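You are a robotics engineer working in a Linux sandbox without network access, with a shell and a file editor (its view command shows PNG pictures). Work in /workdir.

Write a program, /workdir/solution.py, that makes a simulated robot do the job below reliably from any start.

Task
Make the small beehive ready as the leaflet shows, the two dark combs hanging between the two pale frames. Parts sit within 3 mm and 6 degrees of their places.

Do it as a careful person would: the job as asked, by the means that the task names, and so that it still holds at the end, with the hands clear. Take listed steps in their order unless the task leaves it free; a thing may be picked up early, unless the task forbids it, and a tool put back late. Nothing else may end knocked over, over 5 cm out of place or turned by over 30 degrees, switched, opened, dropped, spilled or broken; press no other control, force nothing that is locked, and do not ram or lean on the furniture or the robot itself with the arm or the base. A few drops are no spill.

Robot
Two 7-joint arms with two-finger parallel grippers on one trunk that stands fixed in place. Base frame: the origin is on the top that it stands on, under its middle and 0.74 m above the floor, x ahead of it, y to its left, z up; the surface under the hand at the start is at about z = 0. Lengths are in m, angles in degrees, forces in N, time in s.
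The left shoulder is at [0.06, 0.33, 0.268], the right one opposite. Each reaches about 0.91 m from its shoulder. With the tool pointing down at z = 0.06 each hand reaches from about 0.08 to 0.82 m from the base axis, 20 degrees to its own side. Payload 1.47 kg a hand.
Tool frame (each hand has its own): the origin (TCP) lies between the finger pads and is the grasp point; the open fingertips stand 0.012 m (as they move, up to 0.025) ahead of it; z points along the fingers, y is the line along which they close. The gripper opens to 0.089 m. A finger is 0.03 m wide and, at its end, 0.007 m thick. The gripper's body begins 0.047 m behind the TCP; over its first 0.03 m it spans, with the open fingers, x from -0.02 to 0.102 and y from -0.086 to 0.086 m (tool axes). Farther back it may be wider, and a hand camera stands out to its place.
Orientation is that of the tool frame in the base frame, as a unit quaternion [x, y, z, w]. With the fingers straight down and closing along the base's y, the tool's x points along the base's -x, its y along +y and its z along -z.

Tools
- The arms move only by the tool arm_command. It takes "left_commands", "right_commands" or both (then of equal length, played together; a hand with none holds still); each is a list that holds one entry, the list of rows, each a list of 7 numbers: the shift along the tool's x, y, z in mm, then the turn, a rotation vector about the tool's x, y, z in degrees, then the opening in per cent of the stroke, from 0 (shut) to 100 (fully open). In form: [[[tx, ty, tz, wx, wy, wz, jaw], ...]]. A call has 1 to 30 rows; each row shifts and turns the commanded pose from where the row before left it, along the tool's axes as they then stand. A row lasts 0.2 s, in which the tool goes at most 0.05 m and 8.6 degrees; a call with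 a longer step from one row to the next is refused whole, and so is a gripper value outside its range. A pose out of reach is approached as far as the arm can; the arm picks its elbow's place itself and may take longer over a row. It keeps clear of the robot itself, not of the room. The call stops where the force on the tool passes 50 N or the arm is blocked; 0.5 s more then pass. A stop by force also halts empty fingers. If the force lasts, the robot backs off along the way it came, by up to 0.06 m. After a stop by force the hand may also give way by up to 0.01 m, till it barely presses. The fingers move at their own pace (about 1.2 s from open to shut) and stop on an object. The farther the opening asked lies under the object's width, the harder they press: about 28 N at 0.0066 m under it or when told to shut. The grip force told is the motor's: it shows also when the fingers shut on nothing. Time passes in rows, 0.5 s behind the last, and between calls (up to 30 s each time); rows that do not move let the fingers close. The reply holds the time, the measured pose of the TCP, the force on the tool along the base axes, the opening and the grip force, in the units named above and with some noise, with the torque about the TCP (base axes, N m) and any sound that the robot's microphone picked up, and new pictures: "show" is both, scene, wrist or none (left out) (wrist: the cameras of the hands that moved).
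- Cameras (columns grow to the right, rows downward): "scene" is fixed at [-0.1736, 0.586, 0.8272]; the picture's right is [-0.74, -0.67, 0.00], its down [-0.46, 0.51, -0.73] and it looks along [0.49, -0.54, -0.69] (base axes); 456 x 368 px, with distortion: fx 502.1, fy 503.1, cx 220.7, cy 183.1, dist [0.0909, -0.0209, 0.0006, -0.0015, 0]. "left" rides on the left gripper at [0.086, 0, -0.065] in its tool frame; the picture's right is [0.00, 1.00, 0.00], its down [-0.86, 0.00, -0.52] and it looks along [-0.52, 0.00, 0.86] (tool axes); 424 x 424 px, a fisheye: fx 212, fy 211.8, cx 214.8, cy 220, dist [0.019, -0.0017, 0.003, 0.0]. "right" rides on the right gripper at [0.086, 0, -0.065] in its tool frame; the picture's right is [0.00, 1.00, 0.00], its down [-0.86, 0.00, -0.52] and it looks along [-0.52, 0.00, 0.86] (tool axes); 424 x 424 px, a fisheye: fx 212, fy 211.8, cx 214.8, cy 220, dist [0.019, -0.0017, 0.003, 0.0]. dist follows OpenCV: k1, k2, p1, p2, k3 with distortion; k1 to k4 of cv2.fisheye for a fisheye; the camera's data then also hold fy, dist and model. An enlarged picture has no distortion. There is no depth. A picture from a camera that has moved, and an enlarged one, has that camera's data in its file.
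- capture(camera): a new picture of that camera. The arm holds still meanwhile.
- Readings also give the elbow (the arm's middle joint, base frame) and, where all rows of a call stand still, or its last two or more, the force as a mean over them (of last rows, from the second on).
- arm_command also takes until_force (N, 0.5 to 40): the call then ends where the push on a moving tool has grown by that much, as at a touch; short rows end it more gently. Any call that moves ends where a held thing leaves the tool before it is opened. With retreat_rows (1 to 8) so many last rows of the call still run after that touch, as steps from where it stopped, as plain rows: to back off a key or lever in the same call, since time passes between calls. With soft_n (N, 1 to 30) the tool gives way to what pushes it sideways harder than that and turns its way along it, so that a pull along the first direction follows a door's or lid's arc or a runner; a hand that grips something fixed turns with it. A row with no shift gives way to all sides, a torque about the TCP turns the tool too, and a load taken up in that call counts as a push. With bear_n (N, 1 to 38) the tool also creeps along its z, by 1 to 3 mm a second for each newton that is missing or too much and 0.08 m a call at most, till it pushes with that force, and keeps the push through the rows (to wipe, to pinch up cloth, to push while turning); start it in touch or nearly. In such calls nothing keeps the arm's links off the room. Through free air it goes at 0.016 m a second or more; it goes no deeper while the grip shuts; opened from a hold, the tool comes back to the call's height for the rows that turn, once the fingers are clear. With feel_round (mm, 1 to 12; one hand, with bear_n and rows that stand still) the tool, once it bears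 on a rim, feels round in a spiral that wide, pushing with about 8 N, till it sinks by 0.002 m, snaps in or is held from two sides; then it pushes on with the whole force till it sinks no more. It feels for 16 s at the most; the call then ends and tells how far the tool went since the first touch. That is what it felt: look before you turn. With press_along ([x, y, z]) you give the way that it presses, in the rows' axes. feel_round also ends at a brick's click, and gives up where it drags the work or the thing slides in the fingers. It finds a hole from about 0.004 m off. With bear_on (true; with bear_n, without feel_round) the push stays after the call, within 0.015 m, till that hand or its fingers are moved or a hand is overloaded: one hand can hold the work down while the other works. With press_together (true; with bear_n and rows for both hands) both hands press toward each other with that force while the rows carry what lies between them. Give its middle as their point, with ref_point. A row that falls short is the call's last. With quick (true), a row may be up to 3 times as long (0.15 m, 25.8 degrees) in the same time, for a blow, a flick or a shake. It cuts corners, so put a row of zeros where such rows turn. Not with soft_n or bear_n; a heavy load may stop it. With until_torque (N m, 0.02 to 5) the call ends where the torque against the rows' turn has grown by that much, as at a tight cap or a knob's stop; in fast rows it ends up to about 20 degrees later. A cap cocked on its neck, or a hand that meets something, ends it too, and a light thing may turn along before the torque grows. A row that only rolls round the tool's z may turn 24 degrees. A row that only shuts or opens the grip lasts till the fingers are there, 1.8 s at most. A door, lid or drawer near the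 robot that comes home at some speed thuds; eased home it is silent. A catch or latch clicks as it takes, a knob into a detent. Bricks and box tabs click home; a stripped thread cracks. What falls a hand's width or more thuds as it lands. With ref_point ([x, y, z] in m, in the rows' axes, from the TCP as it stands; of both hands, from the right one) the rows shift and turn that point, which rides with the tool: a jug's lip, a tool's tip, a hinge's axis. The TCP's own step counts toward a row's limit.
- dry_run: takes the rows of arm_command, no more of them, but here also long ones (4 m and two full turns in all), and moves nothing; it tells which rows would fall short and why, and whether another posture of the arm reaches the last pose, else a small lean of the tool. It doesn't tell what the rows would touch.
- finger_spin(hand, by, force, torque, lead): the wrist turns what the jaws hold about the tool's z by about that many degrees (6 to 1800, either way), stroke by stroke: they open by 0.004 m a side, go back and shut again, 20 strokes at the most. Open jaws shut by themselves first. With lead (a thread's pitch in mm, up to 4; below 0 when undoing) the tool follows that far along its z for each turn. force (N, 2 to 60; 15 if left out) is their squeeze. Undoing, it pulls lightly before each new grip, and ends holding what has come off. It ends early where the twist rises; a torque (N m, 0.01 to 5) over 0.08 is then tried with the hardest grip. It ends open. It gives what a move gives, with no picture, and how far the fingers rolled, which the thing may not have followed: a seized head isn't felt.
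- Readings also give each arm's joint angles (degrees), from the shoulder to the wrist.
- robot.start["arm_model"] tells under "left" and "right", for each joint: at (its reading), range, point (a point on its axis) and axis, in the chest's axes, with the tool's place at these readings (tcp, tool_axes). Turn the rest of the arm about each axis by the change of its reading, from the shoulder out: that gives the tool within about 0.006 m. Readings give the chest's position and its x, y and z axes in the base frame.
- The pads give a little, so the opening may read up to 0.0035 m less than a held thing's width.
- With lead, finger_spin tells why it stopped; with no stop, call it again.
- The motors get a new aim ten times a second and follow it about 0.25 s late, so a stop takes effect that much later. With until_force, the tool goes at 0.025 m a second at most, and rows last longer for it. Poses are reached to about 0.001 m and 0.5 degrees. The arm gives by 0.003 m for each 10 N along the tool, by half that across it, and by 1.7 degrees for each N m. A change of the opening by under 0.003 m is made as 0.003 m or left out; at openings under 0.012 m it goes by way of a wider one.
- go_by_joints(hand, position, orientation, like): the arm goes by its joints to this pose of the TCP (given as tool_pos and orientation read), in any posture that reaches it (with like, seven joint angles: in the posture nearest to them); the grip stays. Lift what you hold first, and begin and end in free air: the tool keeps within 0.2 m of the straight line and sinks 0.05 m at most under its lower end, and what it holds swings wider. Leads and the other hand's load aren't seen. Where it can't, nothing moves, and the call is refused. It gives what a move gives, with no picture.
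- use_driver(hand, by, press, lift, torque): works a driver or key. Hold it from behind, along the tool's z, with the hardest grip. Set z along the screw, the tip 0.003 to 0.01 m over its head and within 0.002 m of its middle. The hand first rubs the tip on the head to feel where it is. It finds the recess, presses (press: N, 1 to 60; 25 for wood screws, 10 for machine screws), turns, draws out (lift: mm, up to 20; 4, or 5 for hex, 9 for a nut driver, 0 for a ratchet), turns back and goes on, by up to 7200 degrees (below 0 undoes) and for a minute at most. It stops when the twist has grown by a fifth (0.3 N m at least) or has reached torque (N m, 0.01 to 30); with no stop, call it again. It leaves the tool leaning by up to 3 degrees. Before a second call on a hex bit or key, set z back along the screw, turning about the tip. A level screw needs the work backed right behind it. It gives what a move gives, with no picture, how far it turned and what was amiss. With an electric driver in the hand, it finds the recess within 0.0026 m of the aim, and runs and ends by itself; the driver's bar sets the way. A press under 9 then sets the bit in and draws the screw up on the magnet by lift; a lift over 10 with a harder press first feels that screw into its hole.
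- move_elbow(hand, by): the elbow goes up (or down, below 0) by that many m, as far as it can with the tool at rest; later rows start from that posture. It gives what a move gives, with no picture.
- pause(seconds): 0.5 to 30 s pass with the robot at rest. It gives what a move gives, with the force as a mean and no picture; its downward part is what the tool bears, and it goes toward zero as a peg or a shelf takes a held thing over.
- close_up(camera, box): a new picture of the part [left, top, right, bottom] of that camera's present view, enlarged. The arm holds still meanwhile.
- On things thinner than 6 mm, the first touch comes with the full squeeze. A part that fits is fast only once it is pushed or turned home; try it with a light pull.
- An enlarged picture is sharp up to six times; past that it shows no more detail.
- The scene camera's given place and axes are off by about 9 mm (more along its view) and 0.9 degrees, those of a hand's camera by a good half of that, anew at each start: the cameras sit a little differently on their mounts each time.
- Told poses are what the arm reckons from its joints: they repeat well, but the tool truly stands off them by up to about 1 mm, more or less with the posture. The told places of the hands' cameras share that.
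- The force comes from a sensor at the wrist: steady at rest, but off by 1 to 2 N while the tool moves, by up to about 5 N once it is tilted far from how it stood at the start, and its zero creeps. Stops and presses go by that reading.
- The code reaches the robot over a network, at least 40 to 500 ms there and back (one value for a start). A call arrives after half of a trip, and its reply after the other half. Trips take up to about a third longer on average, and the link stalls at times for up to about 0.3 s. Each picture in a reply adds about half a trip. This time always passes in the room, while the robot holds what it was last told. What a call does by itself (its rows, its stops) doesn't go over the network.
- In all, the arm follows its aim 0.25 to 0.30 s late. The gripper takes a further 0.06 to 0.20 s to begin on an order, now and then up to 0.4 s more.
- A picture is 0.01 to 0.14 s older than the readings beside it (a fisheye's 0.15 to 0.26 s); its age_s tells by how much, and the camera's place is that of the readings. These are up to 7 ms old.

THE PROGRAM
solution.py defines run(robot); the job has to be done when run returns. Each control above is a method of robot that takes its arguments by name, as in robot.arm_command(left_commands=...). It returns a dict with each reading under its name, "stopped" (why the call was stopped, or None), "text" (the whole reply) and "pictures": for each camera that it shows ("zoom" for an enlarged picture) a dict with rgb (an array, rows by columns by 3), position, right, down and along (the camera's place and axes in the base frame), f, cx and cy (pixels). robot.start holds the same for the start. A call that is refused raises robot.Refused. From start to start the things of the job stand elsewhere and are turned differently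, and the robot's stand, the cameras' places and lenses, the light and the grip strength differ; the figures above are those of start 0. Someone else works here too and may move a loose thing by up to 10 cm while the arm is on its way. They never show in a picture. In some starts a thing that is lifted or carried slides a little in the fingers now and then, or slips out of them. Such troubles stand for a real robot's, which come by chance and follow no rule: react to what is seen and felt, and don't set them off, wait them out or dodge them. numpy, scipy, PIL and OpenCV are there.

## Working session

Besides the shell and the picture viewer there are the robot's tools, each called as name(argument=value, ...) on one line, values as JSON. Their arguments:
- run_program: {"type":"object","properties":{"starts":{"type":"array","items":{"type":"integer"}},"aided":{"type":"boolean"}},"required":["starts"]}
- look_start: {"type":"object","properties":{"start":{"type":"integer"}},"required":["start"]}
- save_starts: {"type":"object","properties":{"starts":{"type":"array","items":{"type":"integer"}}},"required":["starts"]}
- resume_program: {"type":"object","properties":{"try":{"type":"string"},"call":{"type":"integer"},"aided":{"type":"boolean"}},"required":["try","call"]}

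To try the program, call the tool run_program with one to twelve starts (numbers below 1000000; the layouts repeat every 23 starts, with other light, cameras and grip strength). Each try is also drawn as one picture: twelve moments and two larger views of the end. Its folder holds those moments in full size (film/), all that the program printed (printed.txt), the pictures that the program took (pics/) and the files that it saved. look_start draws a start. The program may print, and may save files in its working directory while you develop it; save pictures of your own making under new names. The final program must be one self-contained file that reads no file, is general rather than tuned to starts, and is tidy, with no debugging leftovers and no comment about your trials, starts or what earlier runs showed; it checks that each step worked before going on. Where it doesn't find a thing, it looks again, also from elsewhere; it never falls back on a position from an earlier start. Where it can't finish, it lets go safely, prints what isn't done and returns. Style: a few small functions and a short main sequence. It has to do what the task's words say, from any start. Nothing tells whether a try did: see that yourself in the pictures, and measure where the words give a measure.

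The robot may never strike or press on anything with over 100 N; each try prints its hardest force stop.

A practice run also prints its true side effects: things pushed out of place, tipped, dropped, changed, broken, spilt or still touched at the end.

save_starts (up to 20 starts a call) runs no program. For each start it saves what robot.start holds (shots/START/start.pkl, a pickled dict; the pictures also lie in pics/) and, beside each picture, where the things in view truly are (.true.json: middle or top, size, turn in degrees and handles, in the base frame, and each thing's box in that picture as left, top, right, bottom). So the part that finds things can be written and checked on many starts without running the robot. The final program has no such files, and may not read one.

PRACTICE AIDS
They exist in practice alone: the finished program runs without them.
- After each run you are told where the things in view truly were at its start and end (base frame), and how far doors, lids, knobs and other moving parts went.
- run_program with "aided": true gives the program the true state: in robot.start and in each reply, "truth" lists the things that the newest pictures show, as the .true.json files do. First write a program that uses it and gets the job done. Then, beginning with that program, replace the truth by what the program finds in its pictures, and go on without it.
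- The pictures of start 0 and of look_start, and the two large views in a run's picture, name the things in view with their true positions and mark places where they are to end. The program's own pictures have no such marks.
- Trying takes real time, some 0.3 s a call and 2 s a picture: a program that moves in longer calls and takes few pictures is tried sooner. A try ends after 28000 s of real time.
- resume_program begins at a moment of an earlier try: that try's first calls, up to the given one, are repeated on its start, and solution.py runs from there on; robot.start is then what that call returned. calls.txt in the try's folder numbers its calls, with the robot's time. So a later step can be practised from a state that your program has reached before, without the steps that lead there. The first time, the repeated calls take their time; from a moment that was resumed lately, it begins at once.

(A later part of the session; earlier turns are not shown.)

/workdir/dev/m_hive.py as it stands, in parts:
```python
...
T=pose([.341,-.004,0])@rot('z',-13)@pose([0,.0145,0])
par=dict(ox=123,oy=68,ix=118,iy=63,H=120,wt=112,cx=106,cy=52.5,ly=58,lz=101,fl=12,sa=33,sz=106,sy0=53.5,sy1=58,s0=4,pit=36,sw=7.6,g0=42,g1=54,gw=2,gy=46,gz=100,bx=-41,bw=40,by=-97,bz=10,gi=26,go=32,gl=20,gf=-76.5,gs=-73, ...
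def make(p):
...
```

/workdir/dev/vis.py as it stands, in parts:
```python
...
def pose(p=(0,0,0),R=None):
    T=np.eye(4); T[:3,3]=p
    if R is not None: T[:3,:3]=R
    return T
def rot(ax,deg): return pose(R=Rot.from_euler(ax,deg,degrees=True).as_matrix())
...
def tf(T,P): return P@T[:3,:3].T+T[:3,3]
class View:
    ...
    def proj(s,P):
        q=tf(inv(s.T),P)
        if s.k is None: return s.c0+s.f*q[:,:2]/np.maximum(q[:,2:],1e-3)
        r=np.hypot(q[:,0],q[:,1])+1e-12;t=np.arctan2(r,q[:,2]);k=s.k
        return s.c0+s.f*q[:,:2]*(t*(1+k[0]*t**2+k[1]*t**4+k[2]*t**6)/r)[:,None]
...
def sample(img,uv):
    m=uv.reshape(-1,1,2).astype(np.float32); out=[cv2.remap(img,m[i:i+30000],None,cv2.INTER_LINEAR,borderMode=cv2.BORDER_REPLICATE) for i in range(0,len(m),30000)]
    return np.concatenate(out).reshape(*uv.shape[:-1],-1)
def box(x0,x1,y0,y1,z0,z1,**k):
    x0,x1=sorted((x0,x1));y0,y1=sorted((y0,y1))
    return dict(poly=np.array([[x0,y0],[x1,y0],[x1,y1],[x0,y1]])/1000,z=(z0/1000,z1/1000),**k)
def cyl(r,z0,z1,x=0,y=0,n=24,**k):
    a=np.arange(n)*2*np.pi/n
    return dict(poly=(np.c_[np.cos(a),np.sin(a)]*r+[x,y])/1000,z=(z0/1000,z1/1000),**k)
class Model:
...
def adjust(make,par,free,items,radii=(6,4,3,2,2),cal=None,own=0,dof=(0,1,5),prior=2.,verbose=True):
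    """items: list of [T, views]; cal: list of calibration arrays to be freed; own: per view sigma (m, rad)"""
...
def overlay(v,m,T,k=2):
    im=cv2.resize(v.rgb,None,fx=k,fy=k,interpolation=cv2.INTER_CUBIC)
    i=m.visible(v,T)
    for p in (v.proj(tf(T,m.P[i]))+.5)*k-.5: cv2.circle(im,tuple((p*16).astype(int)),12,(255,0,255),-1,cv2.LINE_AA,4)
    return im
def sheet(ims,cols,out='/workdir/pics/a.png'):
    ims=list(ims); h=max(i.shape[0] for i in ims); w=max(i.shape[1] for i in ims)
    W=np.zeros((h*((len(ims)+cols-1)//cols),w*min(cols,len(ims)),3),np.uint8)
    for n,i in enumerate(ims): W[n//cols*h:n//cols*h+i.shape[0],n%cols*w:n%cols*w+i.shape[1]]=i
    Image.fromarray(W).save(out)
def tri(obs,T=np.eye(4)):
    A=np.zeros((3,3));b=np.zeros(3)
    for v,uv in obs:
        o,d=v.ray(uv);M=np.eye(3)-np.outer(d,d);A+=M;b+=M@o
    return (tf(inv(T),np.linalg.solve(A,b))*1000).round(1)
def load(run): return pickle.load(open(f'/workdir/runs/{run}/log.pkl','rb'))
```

View /workdir/pics/a.png

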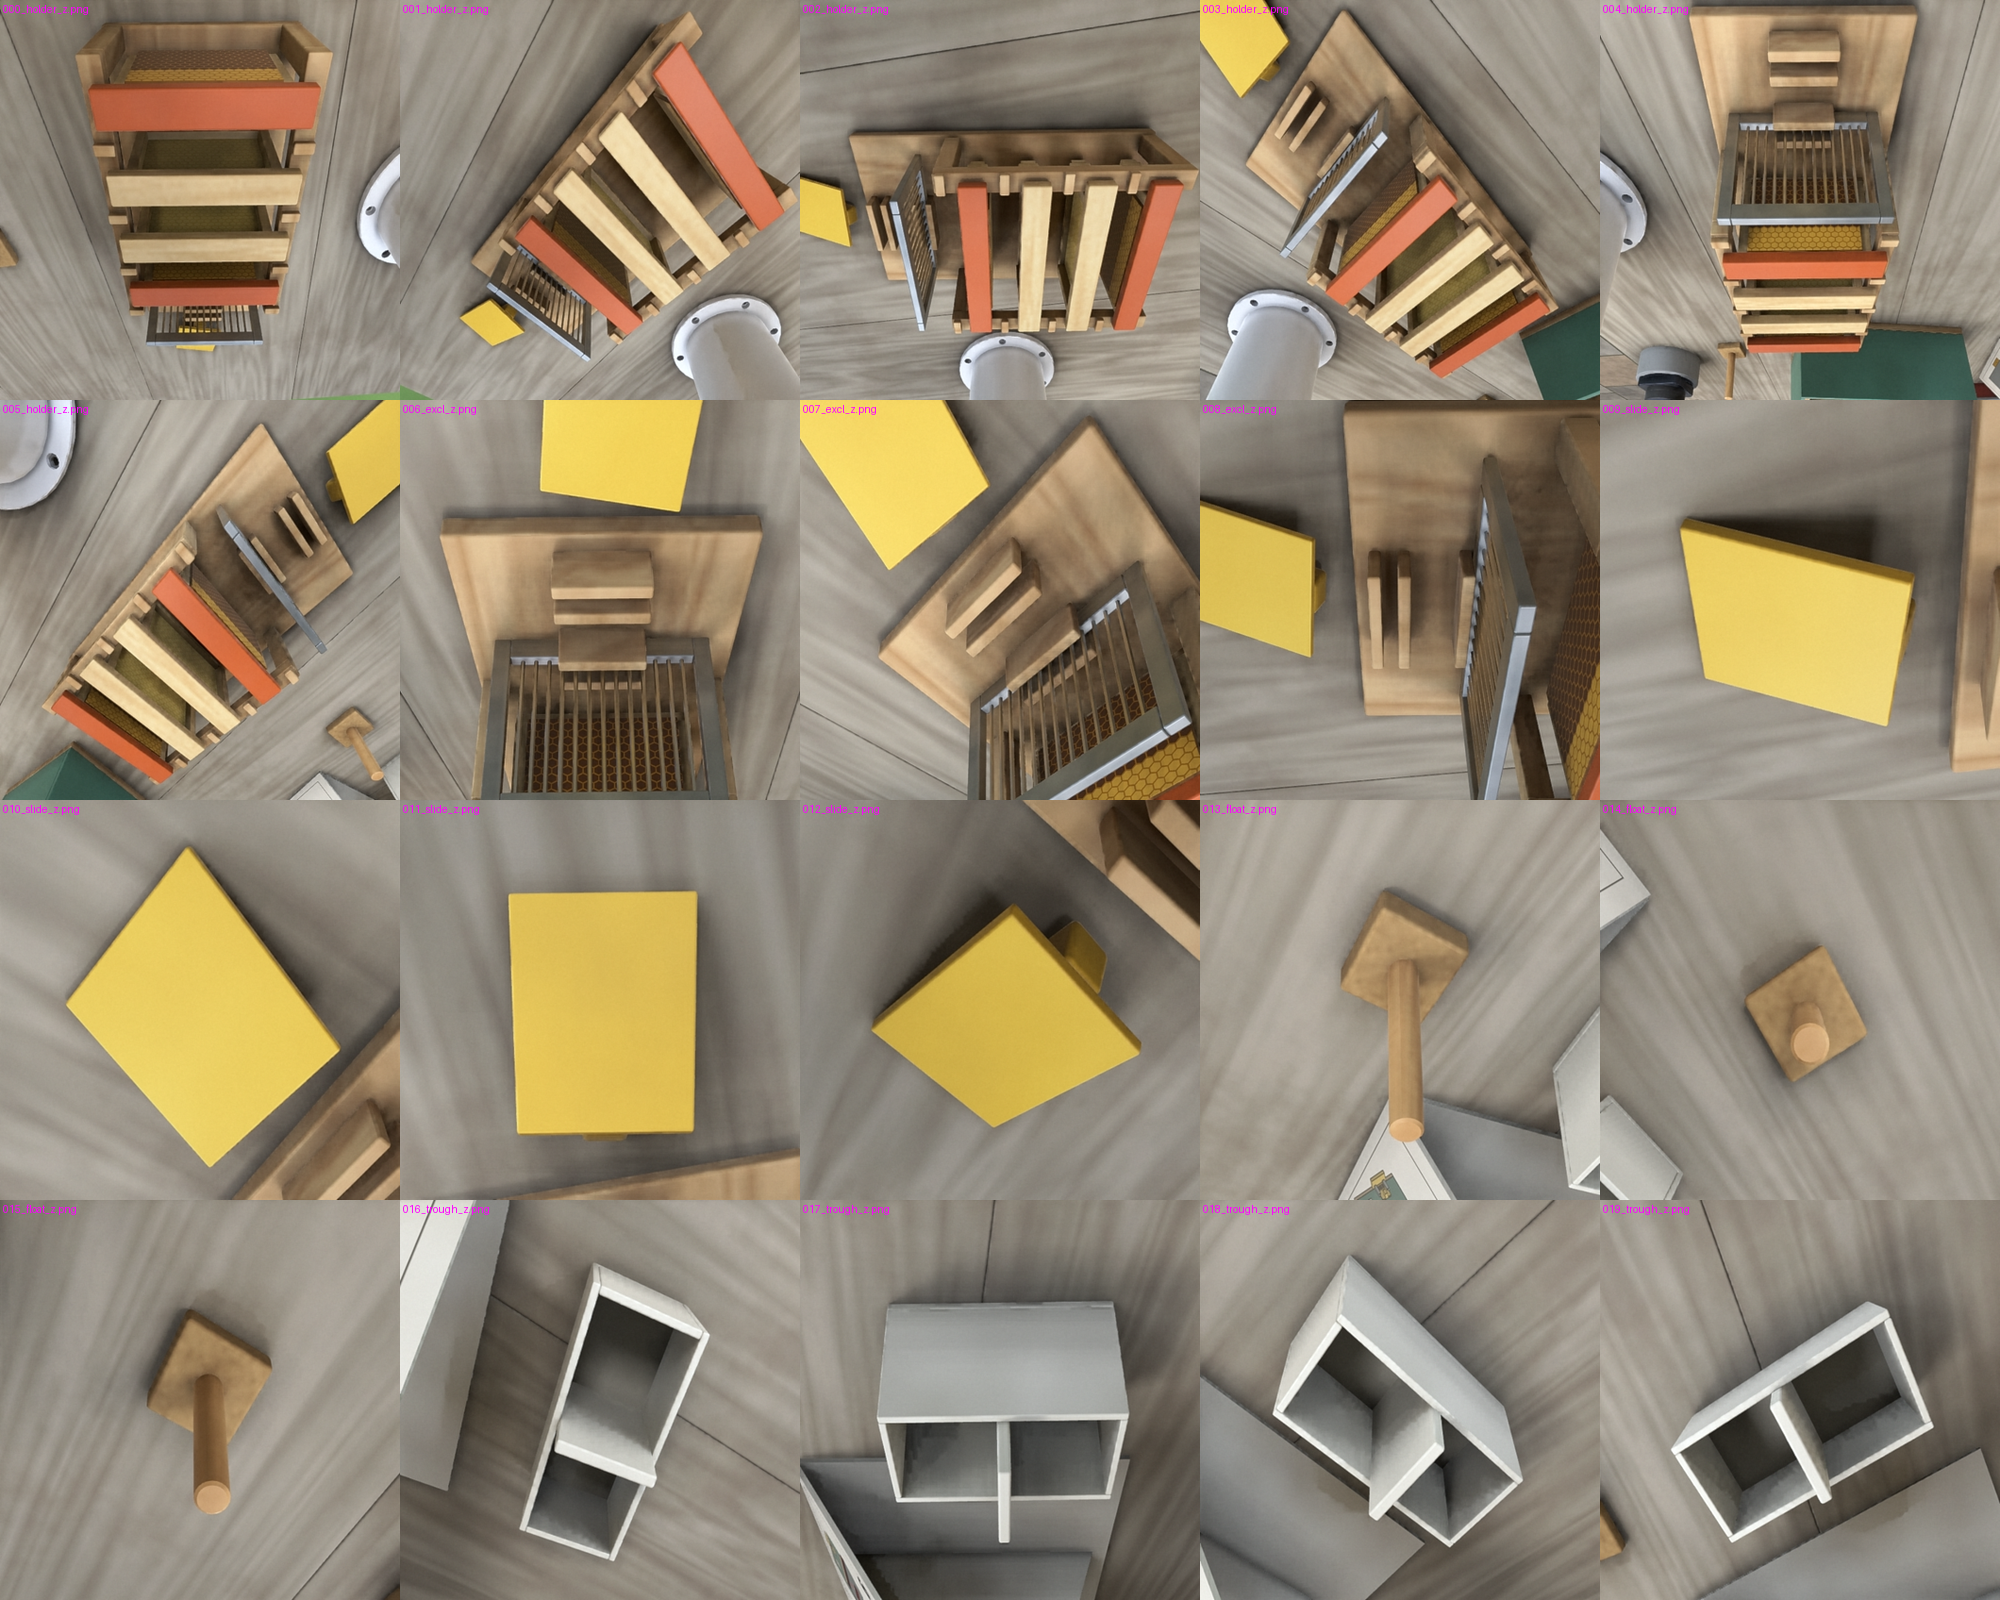

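View /workdir/pics/b.png

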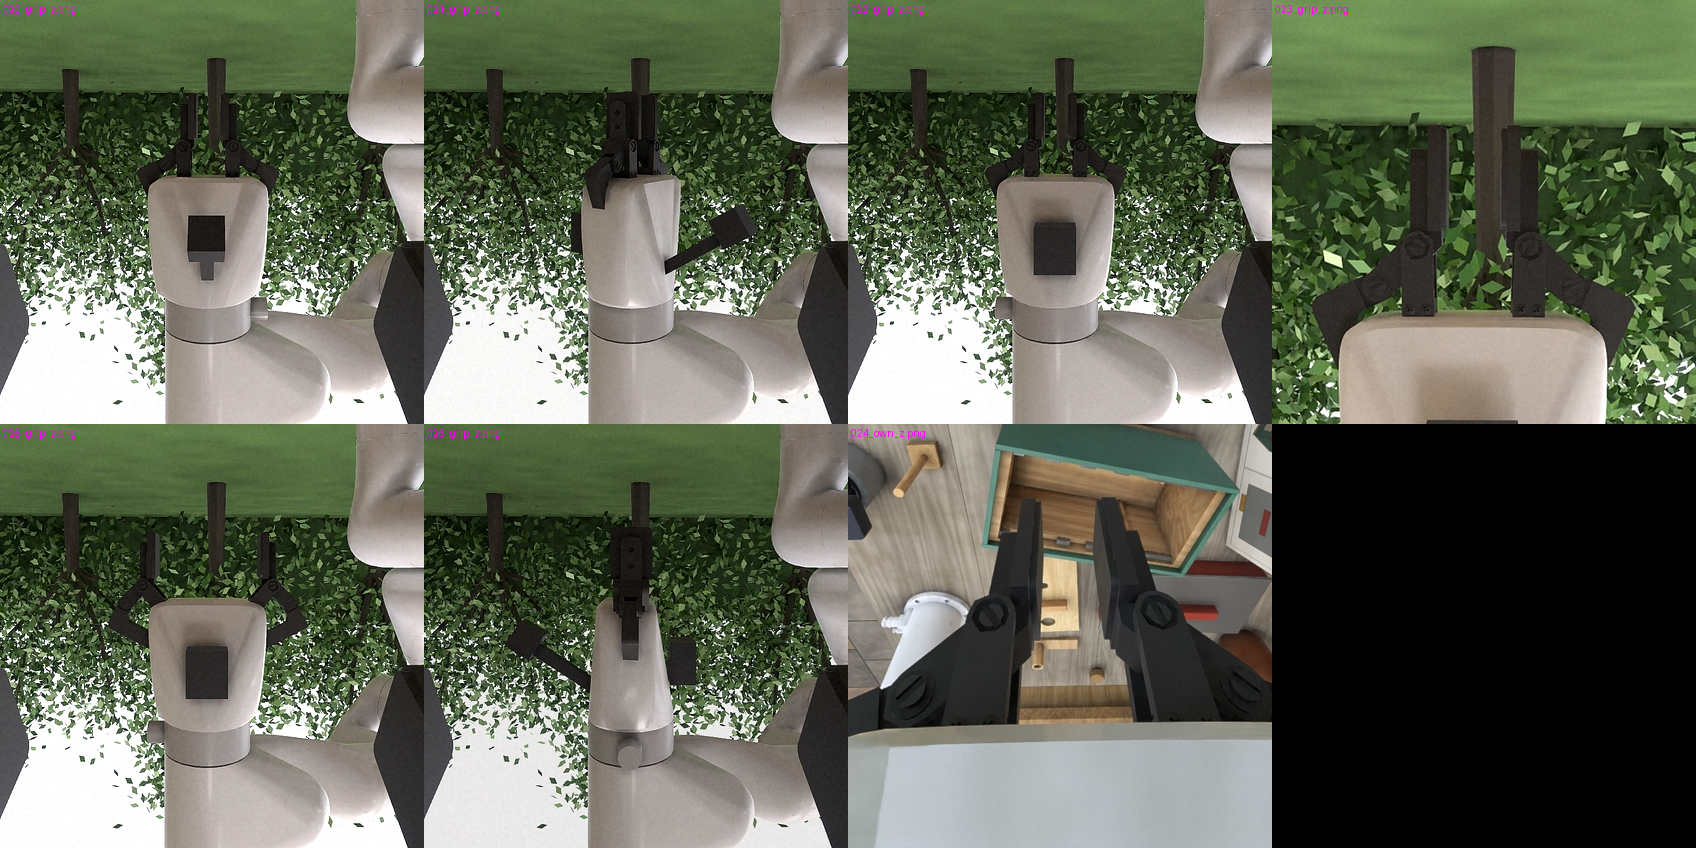

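```bash
cd /workdir/dev; cat > m_grip.py <<'E'
from vis import *
L=load('009_start0'); e=np.array([.0033,.0024,.006,*np.radians([.444,-.09,-.384])])
def ortho(v,T,ax,k=4):
    a,b=np.meshgrid(np.arange(-110,110,1/k),np.arange(-190,35,1/k)); P=np.zeros((*a.shape,3)); P[...,ax]=a/1000;P[...,2]=b/1000
    im=sample((255*(v.rgb/255.)**.5).astype(np.uint8),v.proj(tf(T,P.reshape(-1,3))).reshape(*a.shape,2)).copy()
    for x in range(-100,110,20): cv2.line(im,((x+110)*k,0),((x+110)*k,2000),(255,0,255),1); cv2.putText(im,str(x),((x+110)*k,12),0,.45,(255,255,0))
    for z in range(-180,40,20): cv2.line(im,(0,(z+190)*k),(2000,(z+190)*k),(255,0,255),1); cv2.putText(im,str(z),(0,(z+190)*k),0,.45,(255,255,0))
    return im
down=lambda y:pose([.3,.15,.3])@rot('z',y)@rot('y',180)
sheet([ortho(View(L[23],e),down(-90),1)[400:],ortho(View(L[26],e),down(180),0)],2)
E
python3 m_grip.py
cat > m_left.py <<'E'
from vis import *
import calib0
np.set_printoptions(linewidth=200,suppress=True)
L=load('009_start0'); e=np.array([-.0040,.0015,-.0024,-.0064,.008,.011])
L7=load('007_start0')
V=[View(c,e) for c in L]; s=424/400
def P(T,*o): return tri([(V[i],((u%400)*s,(v%400)*s)) for i,u,v in o],T)
T=pose([.265,.313,0])@rot('z',-96)
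print('base corner',P(T,(6,441,535),(7,881,655),(2,849,135)),P(T,(6,760,535),(7,1092,420),(4,1915,15)))
print('slot outer top',P(T,(6,552,590),(7,946,630),(8,1373,668)),P(T,(6,652,590),(7,1020,565),(8,1368,578)))
print('slot inner top',P(T,(6,554,618),(7,968,652),(8,1405,668)))
print('ex wall',P(T,(6,559,664),(7,1008,682)))
print('excl top',P(T,(4,1893,220),(7,1183,728),(8,1526,607),(2,894,201)))
print('bar corner',P(T,(0,319,90),(1,683,45),(2,1184,184)),P(T,(0,90,128),(1,763,229),(2,1116,329)))
print('rail end',P(T,(0,331,55),(1,700,30),(2,1198,168)))
print('peg',P(T,(0,307,150),(1,634,100),(2,1141,188)),P(T,(2,943,188),(4,1890,245),(5,185,558)))
T=pose([.617,.343,0])@rot('z',99)
print('trough',P(T,(17,879,1418),(18,1339,1322),(19,1675,1450)),P(T,(17,1004,1541),(18,1373,1516),(19,1826,1500)))
T=pose([.479,.329,0])@rot('z',-179)
print('float',P(T,(13,1406,1130),(14,1810,1043),(15,212,1497)),P(T,(13,1468,946),(14,1866,1033)))
E
python3 m_left.py
```

```text
base corner [-129.    -7.1   40.6] [-118.4   63.1   11.5]
slot outer top [-112.4  -18.7   35. ] [-111.7   20.3   35.4]
slot inner top [-98.6 -19.6  33.9]
ex wall [-75.2 -18.3  33.8]
excl top [-67.3  49.9 110.5]
bar corner [109.4  22.7 125. ] [ 87.4  14.8 190.3]
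rail end [118.   24.2 123.9]
peg [ 83.8  21.4 121.7] [-36.9  17.6  82.6]
trough [20.6 49.2 68.8] [-20.3   0.4  96.5]
float [ 0.7  0.1 89.8] [  5.7 -24.   31.4]
```

View /workdir/pics/a.png

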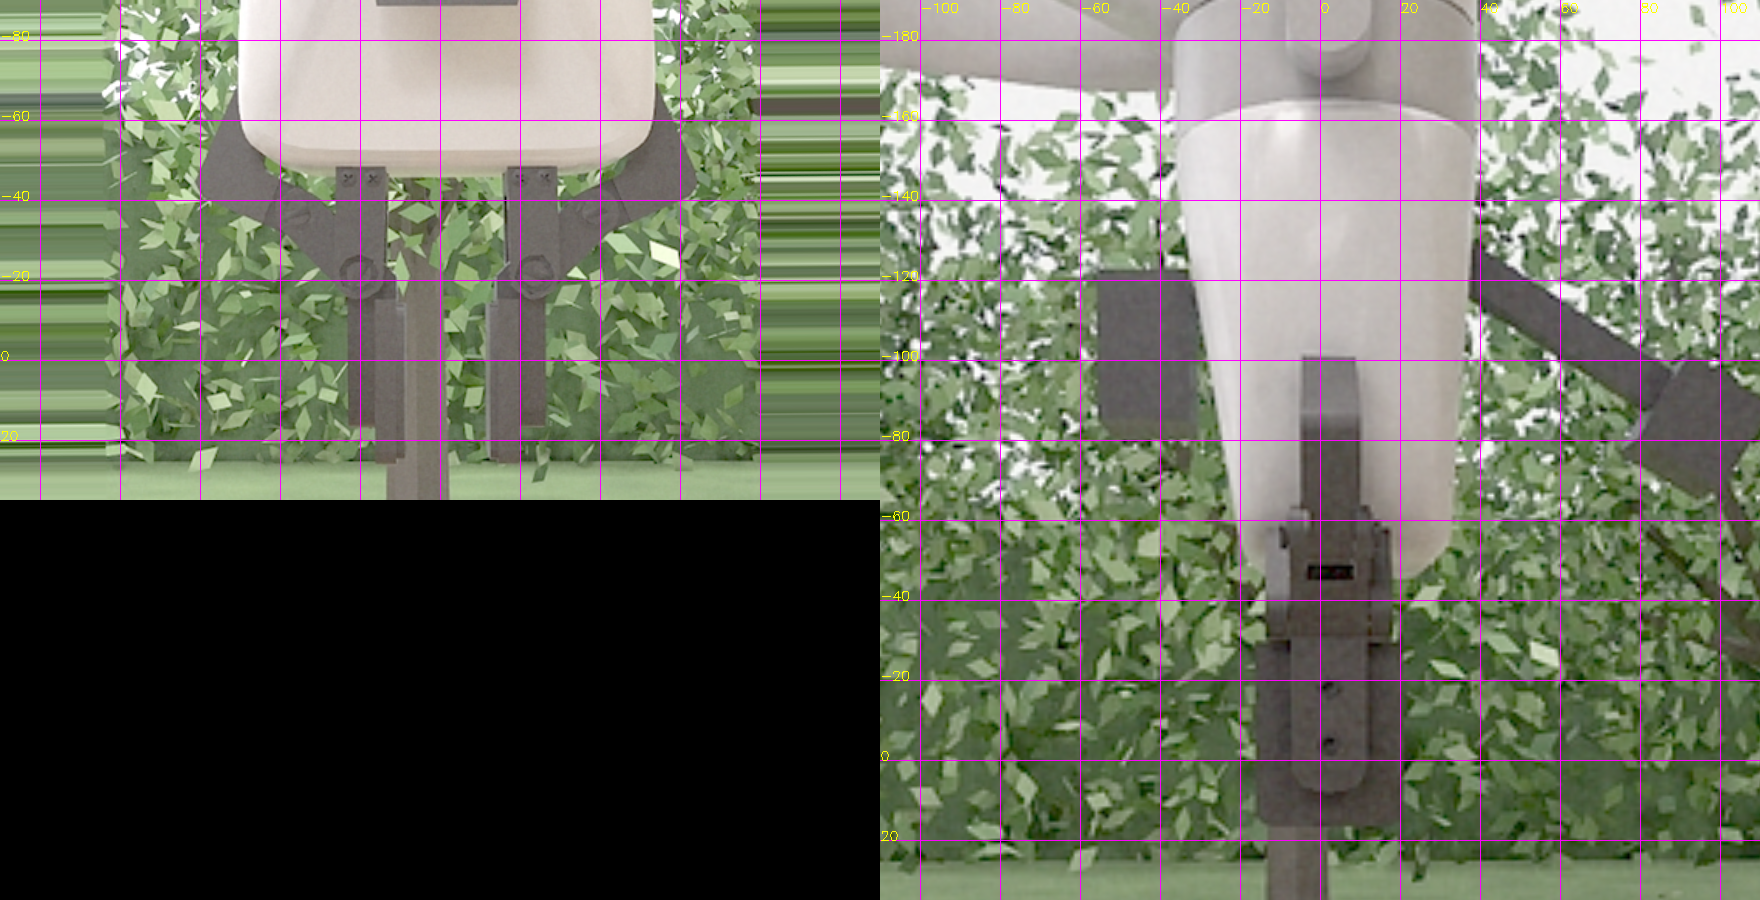

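```bash
cd /workdir/dev; cat > m_left.py <<'E'
from vis import *
np.set_printoptions(linewidth=200,suppress=True)
L=load('009_start0')[:20]; e=np.array([-.0040,.0015,-.0024,-.0064,.008,.011])
L7=[c for c in load('007_start0') if not c.get('model')]
V=[View(c,e) for c in L]+[View(c,e) for c in L7]
by=lambda *t:[v for v in V if v.c['tag'] in t]
# calibration on the hive
import importlib,re
src=open('m_hive.py').read(); ns={}; exec('from vis import *\n'+src[src.index('par=dict'):src.index('it=[[')],ns)
hp=dict(ns['par'],ix=117.3,iy=62.2,cx=107.2,cy=52.2,ly=58.1,lz=100.5,sa=33.3,sz=106.8,sy0=52.3,sy1=57.7,s0=4.9,g0=42.3,g1=53.7,gw=2.4,gy=46.5,gz=99.5,bx=-40,bz=11,gi=26.3,gl=19.1,gs=-73.7,gt=49.5,base=12.5)
TH=pose([.34446,.01027,0])@rot('z',-13.5)
par=dict(bx0=-120,bx1=120,by=64,bz=12,sx=-105.5,sg=3.5,st=6,sy=20,sz=35,ex=-67.5,eg=3.5,et=2.5,ew=51,eh=110,eb=8,f0=100,pit=40,cw=10,fw=9,fl=57,fz=106,fb=96,ry0=51,ry1=62,rz=96,rz0=86,rx0=-44,rx1=120,pw=2.5,pz=101,py0=50,py1=64)
def make(p):
    g=type('o',(),p); S=[box(g.bx0,g.bx1,-g.by,g.by,0,g.bz)]
    for s in(1,-1):
        S+=[box(g.sx+s*g.sg,g.sx+s*(g.sg+g.st),-g.sy,g.sy,g.bz,g.sz),box(g.ex+s*g.eg,g.ex+s*(g.eg+g.st),-g.sy,g.sy,g.bz,g.sz)]
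        S+=[box(g.ex-g.et,g.ex+g.et,s*g.ew,s*(g.ew-g.eb),g.bz,g.eh),box(g.rx0,g.rx1,s*g.ry0,s*g.ry1,g.rz0,g.rz)]
        S+=[box(g.f0-20-i*g.pit-g.pw,g.f0-20-i*g.pit+g.pw,s*g.py0,s*g.py1,g.rz,g.pz) for i in range(4)]
    S+=[box(g.ex-g.et,g.ex+g.et,-g.ew,g.ew,g.eh-g.eb,g.eh)]
    for i,w in enumerate([g.cw,g.fw,g.fw,g.cw]): S+=[box(g.f0-i*g.pit-w,g.f0-i*g.pit+w,-g.fl,g.fl,g.fb,g.fz),box(g.f0-i*g.pit-3,g.f0-i*g.pit+3,-48,48,18,g.fb,use='')]
    return S
it=[[pose([.265,.313,0])@rot('z',-96),by('holder','excl')]]
adjust(make,par,[],it,cal=[e],radii=(6,4,3))
free=[k for k in par if k not in('f0','fz','fl')]
adjust(make,par,free,it,cal=[e],radii=(6,4,3,3),prior=.7)
adjust(make,par,free,it,cal=[e],radii=(3,3,2,2,2,2),own=(.001,.002),prior=.7)
m=Model(make(par),step=.002)
sheet([overlay(V[i],m,it[0][0],1.5) for i in(0,2,3,6,7,8)],3)
tp=dict(x=23.5,y=50,h=69,w=2.5,tw=2,th=97,tx=21)
def trough(p):
    g=type('o',(),p); S=[box(-g.tx,g.tx,-g.tw,g.tw,2,g.th),box(-g.x,g.x,-g.y,g.y,0,2,use='b')]
    for s in(1,-1): S+=[box(s*g.x,s*(g.x-g.w),-g.y,g.y,0,g.h),box(-g.x+g.w,g.x-g.w,s*g.y,s*(g.y-g.w),0,g.h,use='t')]
    return S
it2=[[pose([.617,.343,0])@rot('z',99),by('trough')]]
adjust(trough,tp,[],it2,radii=(6,4,3)); adjust(trough,tp,list(tp),it2,radii=(4,3,3,2,2,2),own=(.001,.002),prior=.7)
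fp=dict(w=19,h=10,r=5,H=90)
flo=lambda p:[box(-p['w'],p['w'],-p['w'],p['w'],0,p['h']),cyl(p['r'],p['h'],p['H'])]
it3=[[pose([.479,.329,0])@rot('z',-179),by('float')]]
adjust(flo,fp,[],it3,radii=(6,4,3)); adjust(flo,fp,list(fp),it3,radii=(6,4,3,3,2,2,2),own=(.001,.002),prior=.7)
sp=dict(w=25,t=3.5,h=60,kw=8,k=18,k0=42,k1=60)
sl=lambda p:[box(-p['w'],p['w'],-p['t'],0,0,p['h']),box(-p['kw'],p['kw'],-p['k'],-p['t'],p['k0'],p['k1'])]
it4=[[pose([.29,.474,.005])@rot('z',-15)@rot('x',71)@pose([0,.009,-.03]),by('slide')]]
adjust(sl,sp,[],it4,radii=(12,8,6,4,3),dof=range(6)); adjust(sl,sp,['t','kw','k','k1','w'],it4,radii=(6,4,3,3,2,2,2),own=(.001,.002),prior=.7,dof=range(6))
sheet([overlay(it_[0][1][i],Model(mk(p),step=.002),it_[0][0],1) for it_,mk,p,ii in[(it2,trough,tp,(0,1,2)),(it3,flo,fp,(0,2)),(it4,sl,sp,(0,3,4))] for i in ii],4,'/workdir/pics/b.png')
E
python3 m_left.py
```

```text
median px 1.001 n 5576 of 16817
{}
[265.07 313.     0.  ] [-96.16   0.     0.  ]
cal [-2.7   2.43 -4.03] [-0.205  0.067  0.714]
median px 0.708 n 6056 of 17522
{'bx0': (-118.48, 0.13), 'bx1': (120.24, 0.18), 'by': (63.47, 0.08), 'bz': (10.77, 0.17), 'sx': (-104.18, 0.11), 'sg': (3.62, 0.06), 'st': (4.61, 0.08), 'sy': (19.7, 0.04), 'sz': (35.81, 0.15), 'ex': (-67.03, 0.09), 'eg': (3.04, 0.08), 'et': (2.28, 0.02), 'ew': (50.96, 0.03), 'eh': (109.97, 0.14), 'eb': (7.65, 0.04), 'pit': (40.07, 0.04), 'cw': (9.39, 0.1), 'fw': (10.0, 0.13), 'fb': (95.43, 0.16), 'ry0': (50.54, 0.11), 'ry1': (61.69, 0.11), 'rz': (95.28, 0.12), 'rz0': (85.42, 0.26), 'rx0': (-44.2, 0.12), 'rx1': (120.59, 0.12), 'pw': (-0.18, 0.16), 'pz': (100.45, 0.11), 'py0': (47.22, 0.06), 'py1': (64.81, 0.06)}
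[265.01 313.57   0.  ] [-96.2   0.    0. ]
cal [-3.21  1.45 -3.53] [-0.297  0.155  0.765]
median px 0.502 n 5392 of 17700
{'bx0': (-118.08, 0.19), 'bx1': (120.33, 0.21), 'by': (63.58, 0.11), 'bz': (11.51, 0.22), 'sx': (-104.09, 0.16), 'sg': (3.65, 0.06), 'st': (4.53, 0.08), 'sy': (19.63, 0.05), 'sz': (37.9, 0.19), 'ex': (-66.97, 0.14), 'eg': (3.69, 0.08), 'et': (2.28, 0.03), 'ew': (50.9, 0.05), 'eh': (109.84, 0.18), 'eb': (7.62, 0.04), 'pit': (40.15, 0.05), 'cw': (9.39, 0.11), 'fw': (9.41, 0.14), 'fb': (96.41, 0.19), 'ry0': (50.52, 0.12), 'ry1': (61.88, 0.15), 'rz': (95.79, 0.15), 'rz0': (85.29, 0.28), 'rx0': (-44.14, 0.15), 'rx1': (119.86, 0.15), 'pw': (-0.09, 0.17), 'pz': (100.14, 0.13), 'py0': (48.22, 0.06), 'py1': (63.82, 0.07)}
[265.02 313.65   0.  ] [-96.14   0.     0.  ]
cal [-3.53  1.39 -3.25] [-0.279  0.229  0.761]
median px 1.076 n 674 of 2310
{}
[616.24 342.57   0.  ] [98.43  0.    0.  ]
median px 0.452 n 721 of 2489
{'x': (23.33, 0.06), 'y': (50.13, 0.06), 'h': (70.38, 0.23), 'w': (2.29, 0.08), 'tw': (2.41, 0.07), 'th': (97.74, 0.32), 'tx': (20.39, 0.06)}
[616.19 342.8    0.  ] [98.87  0.    0.  ]
median px 1.372 n 529 of 718
{}
[478.73 328.67   0.  ] [-179.37    0.      0.  ]
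median px 0.203 n 602 of 712
{'w': (18.72, 0.03), 'h': (10.13, 0.15), 'r': (6.0, 0.02), 'H': (88.37, 0.11)}
[478.55 328.48   0.  ] [-179.62    0.      0.  ]
median px 0.995 n 577 of 934
{}
[297.5  504.48   2.26] [-15.18  -0.07  71.27]
median px 0.431 n 596 of 930
{'t': (1.63, 0.17), 'kw': (7.31, 0.09), 'k': (16.62, 0.19), 'k1': (59.57, 0.06), 'w': (25.07, 0.04)}
[297.45 504.34   2.77] [-14.93  -0.36  71.19]
```

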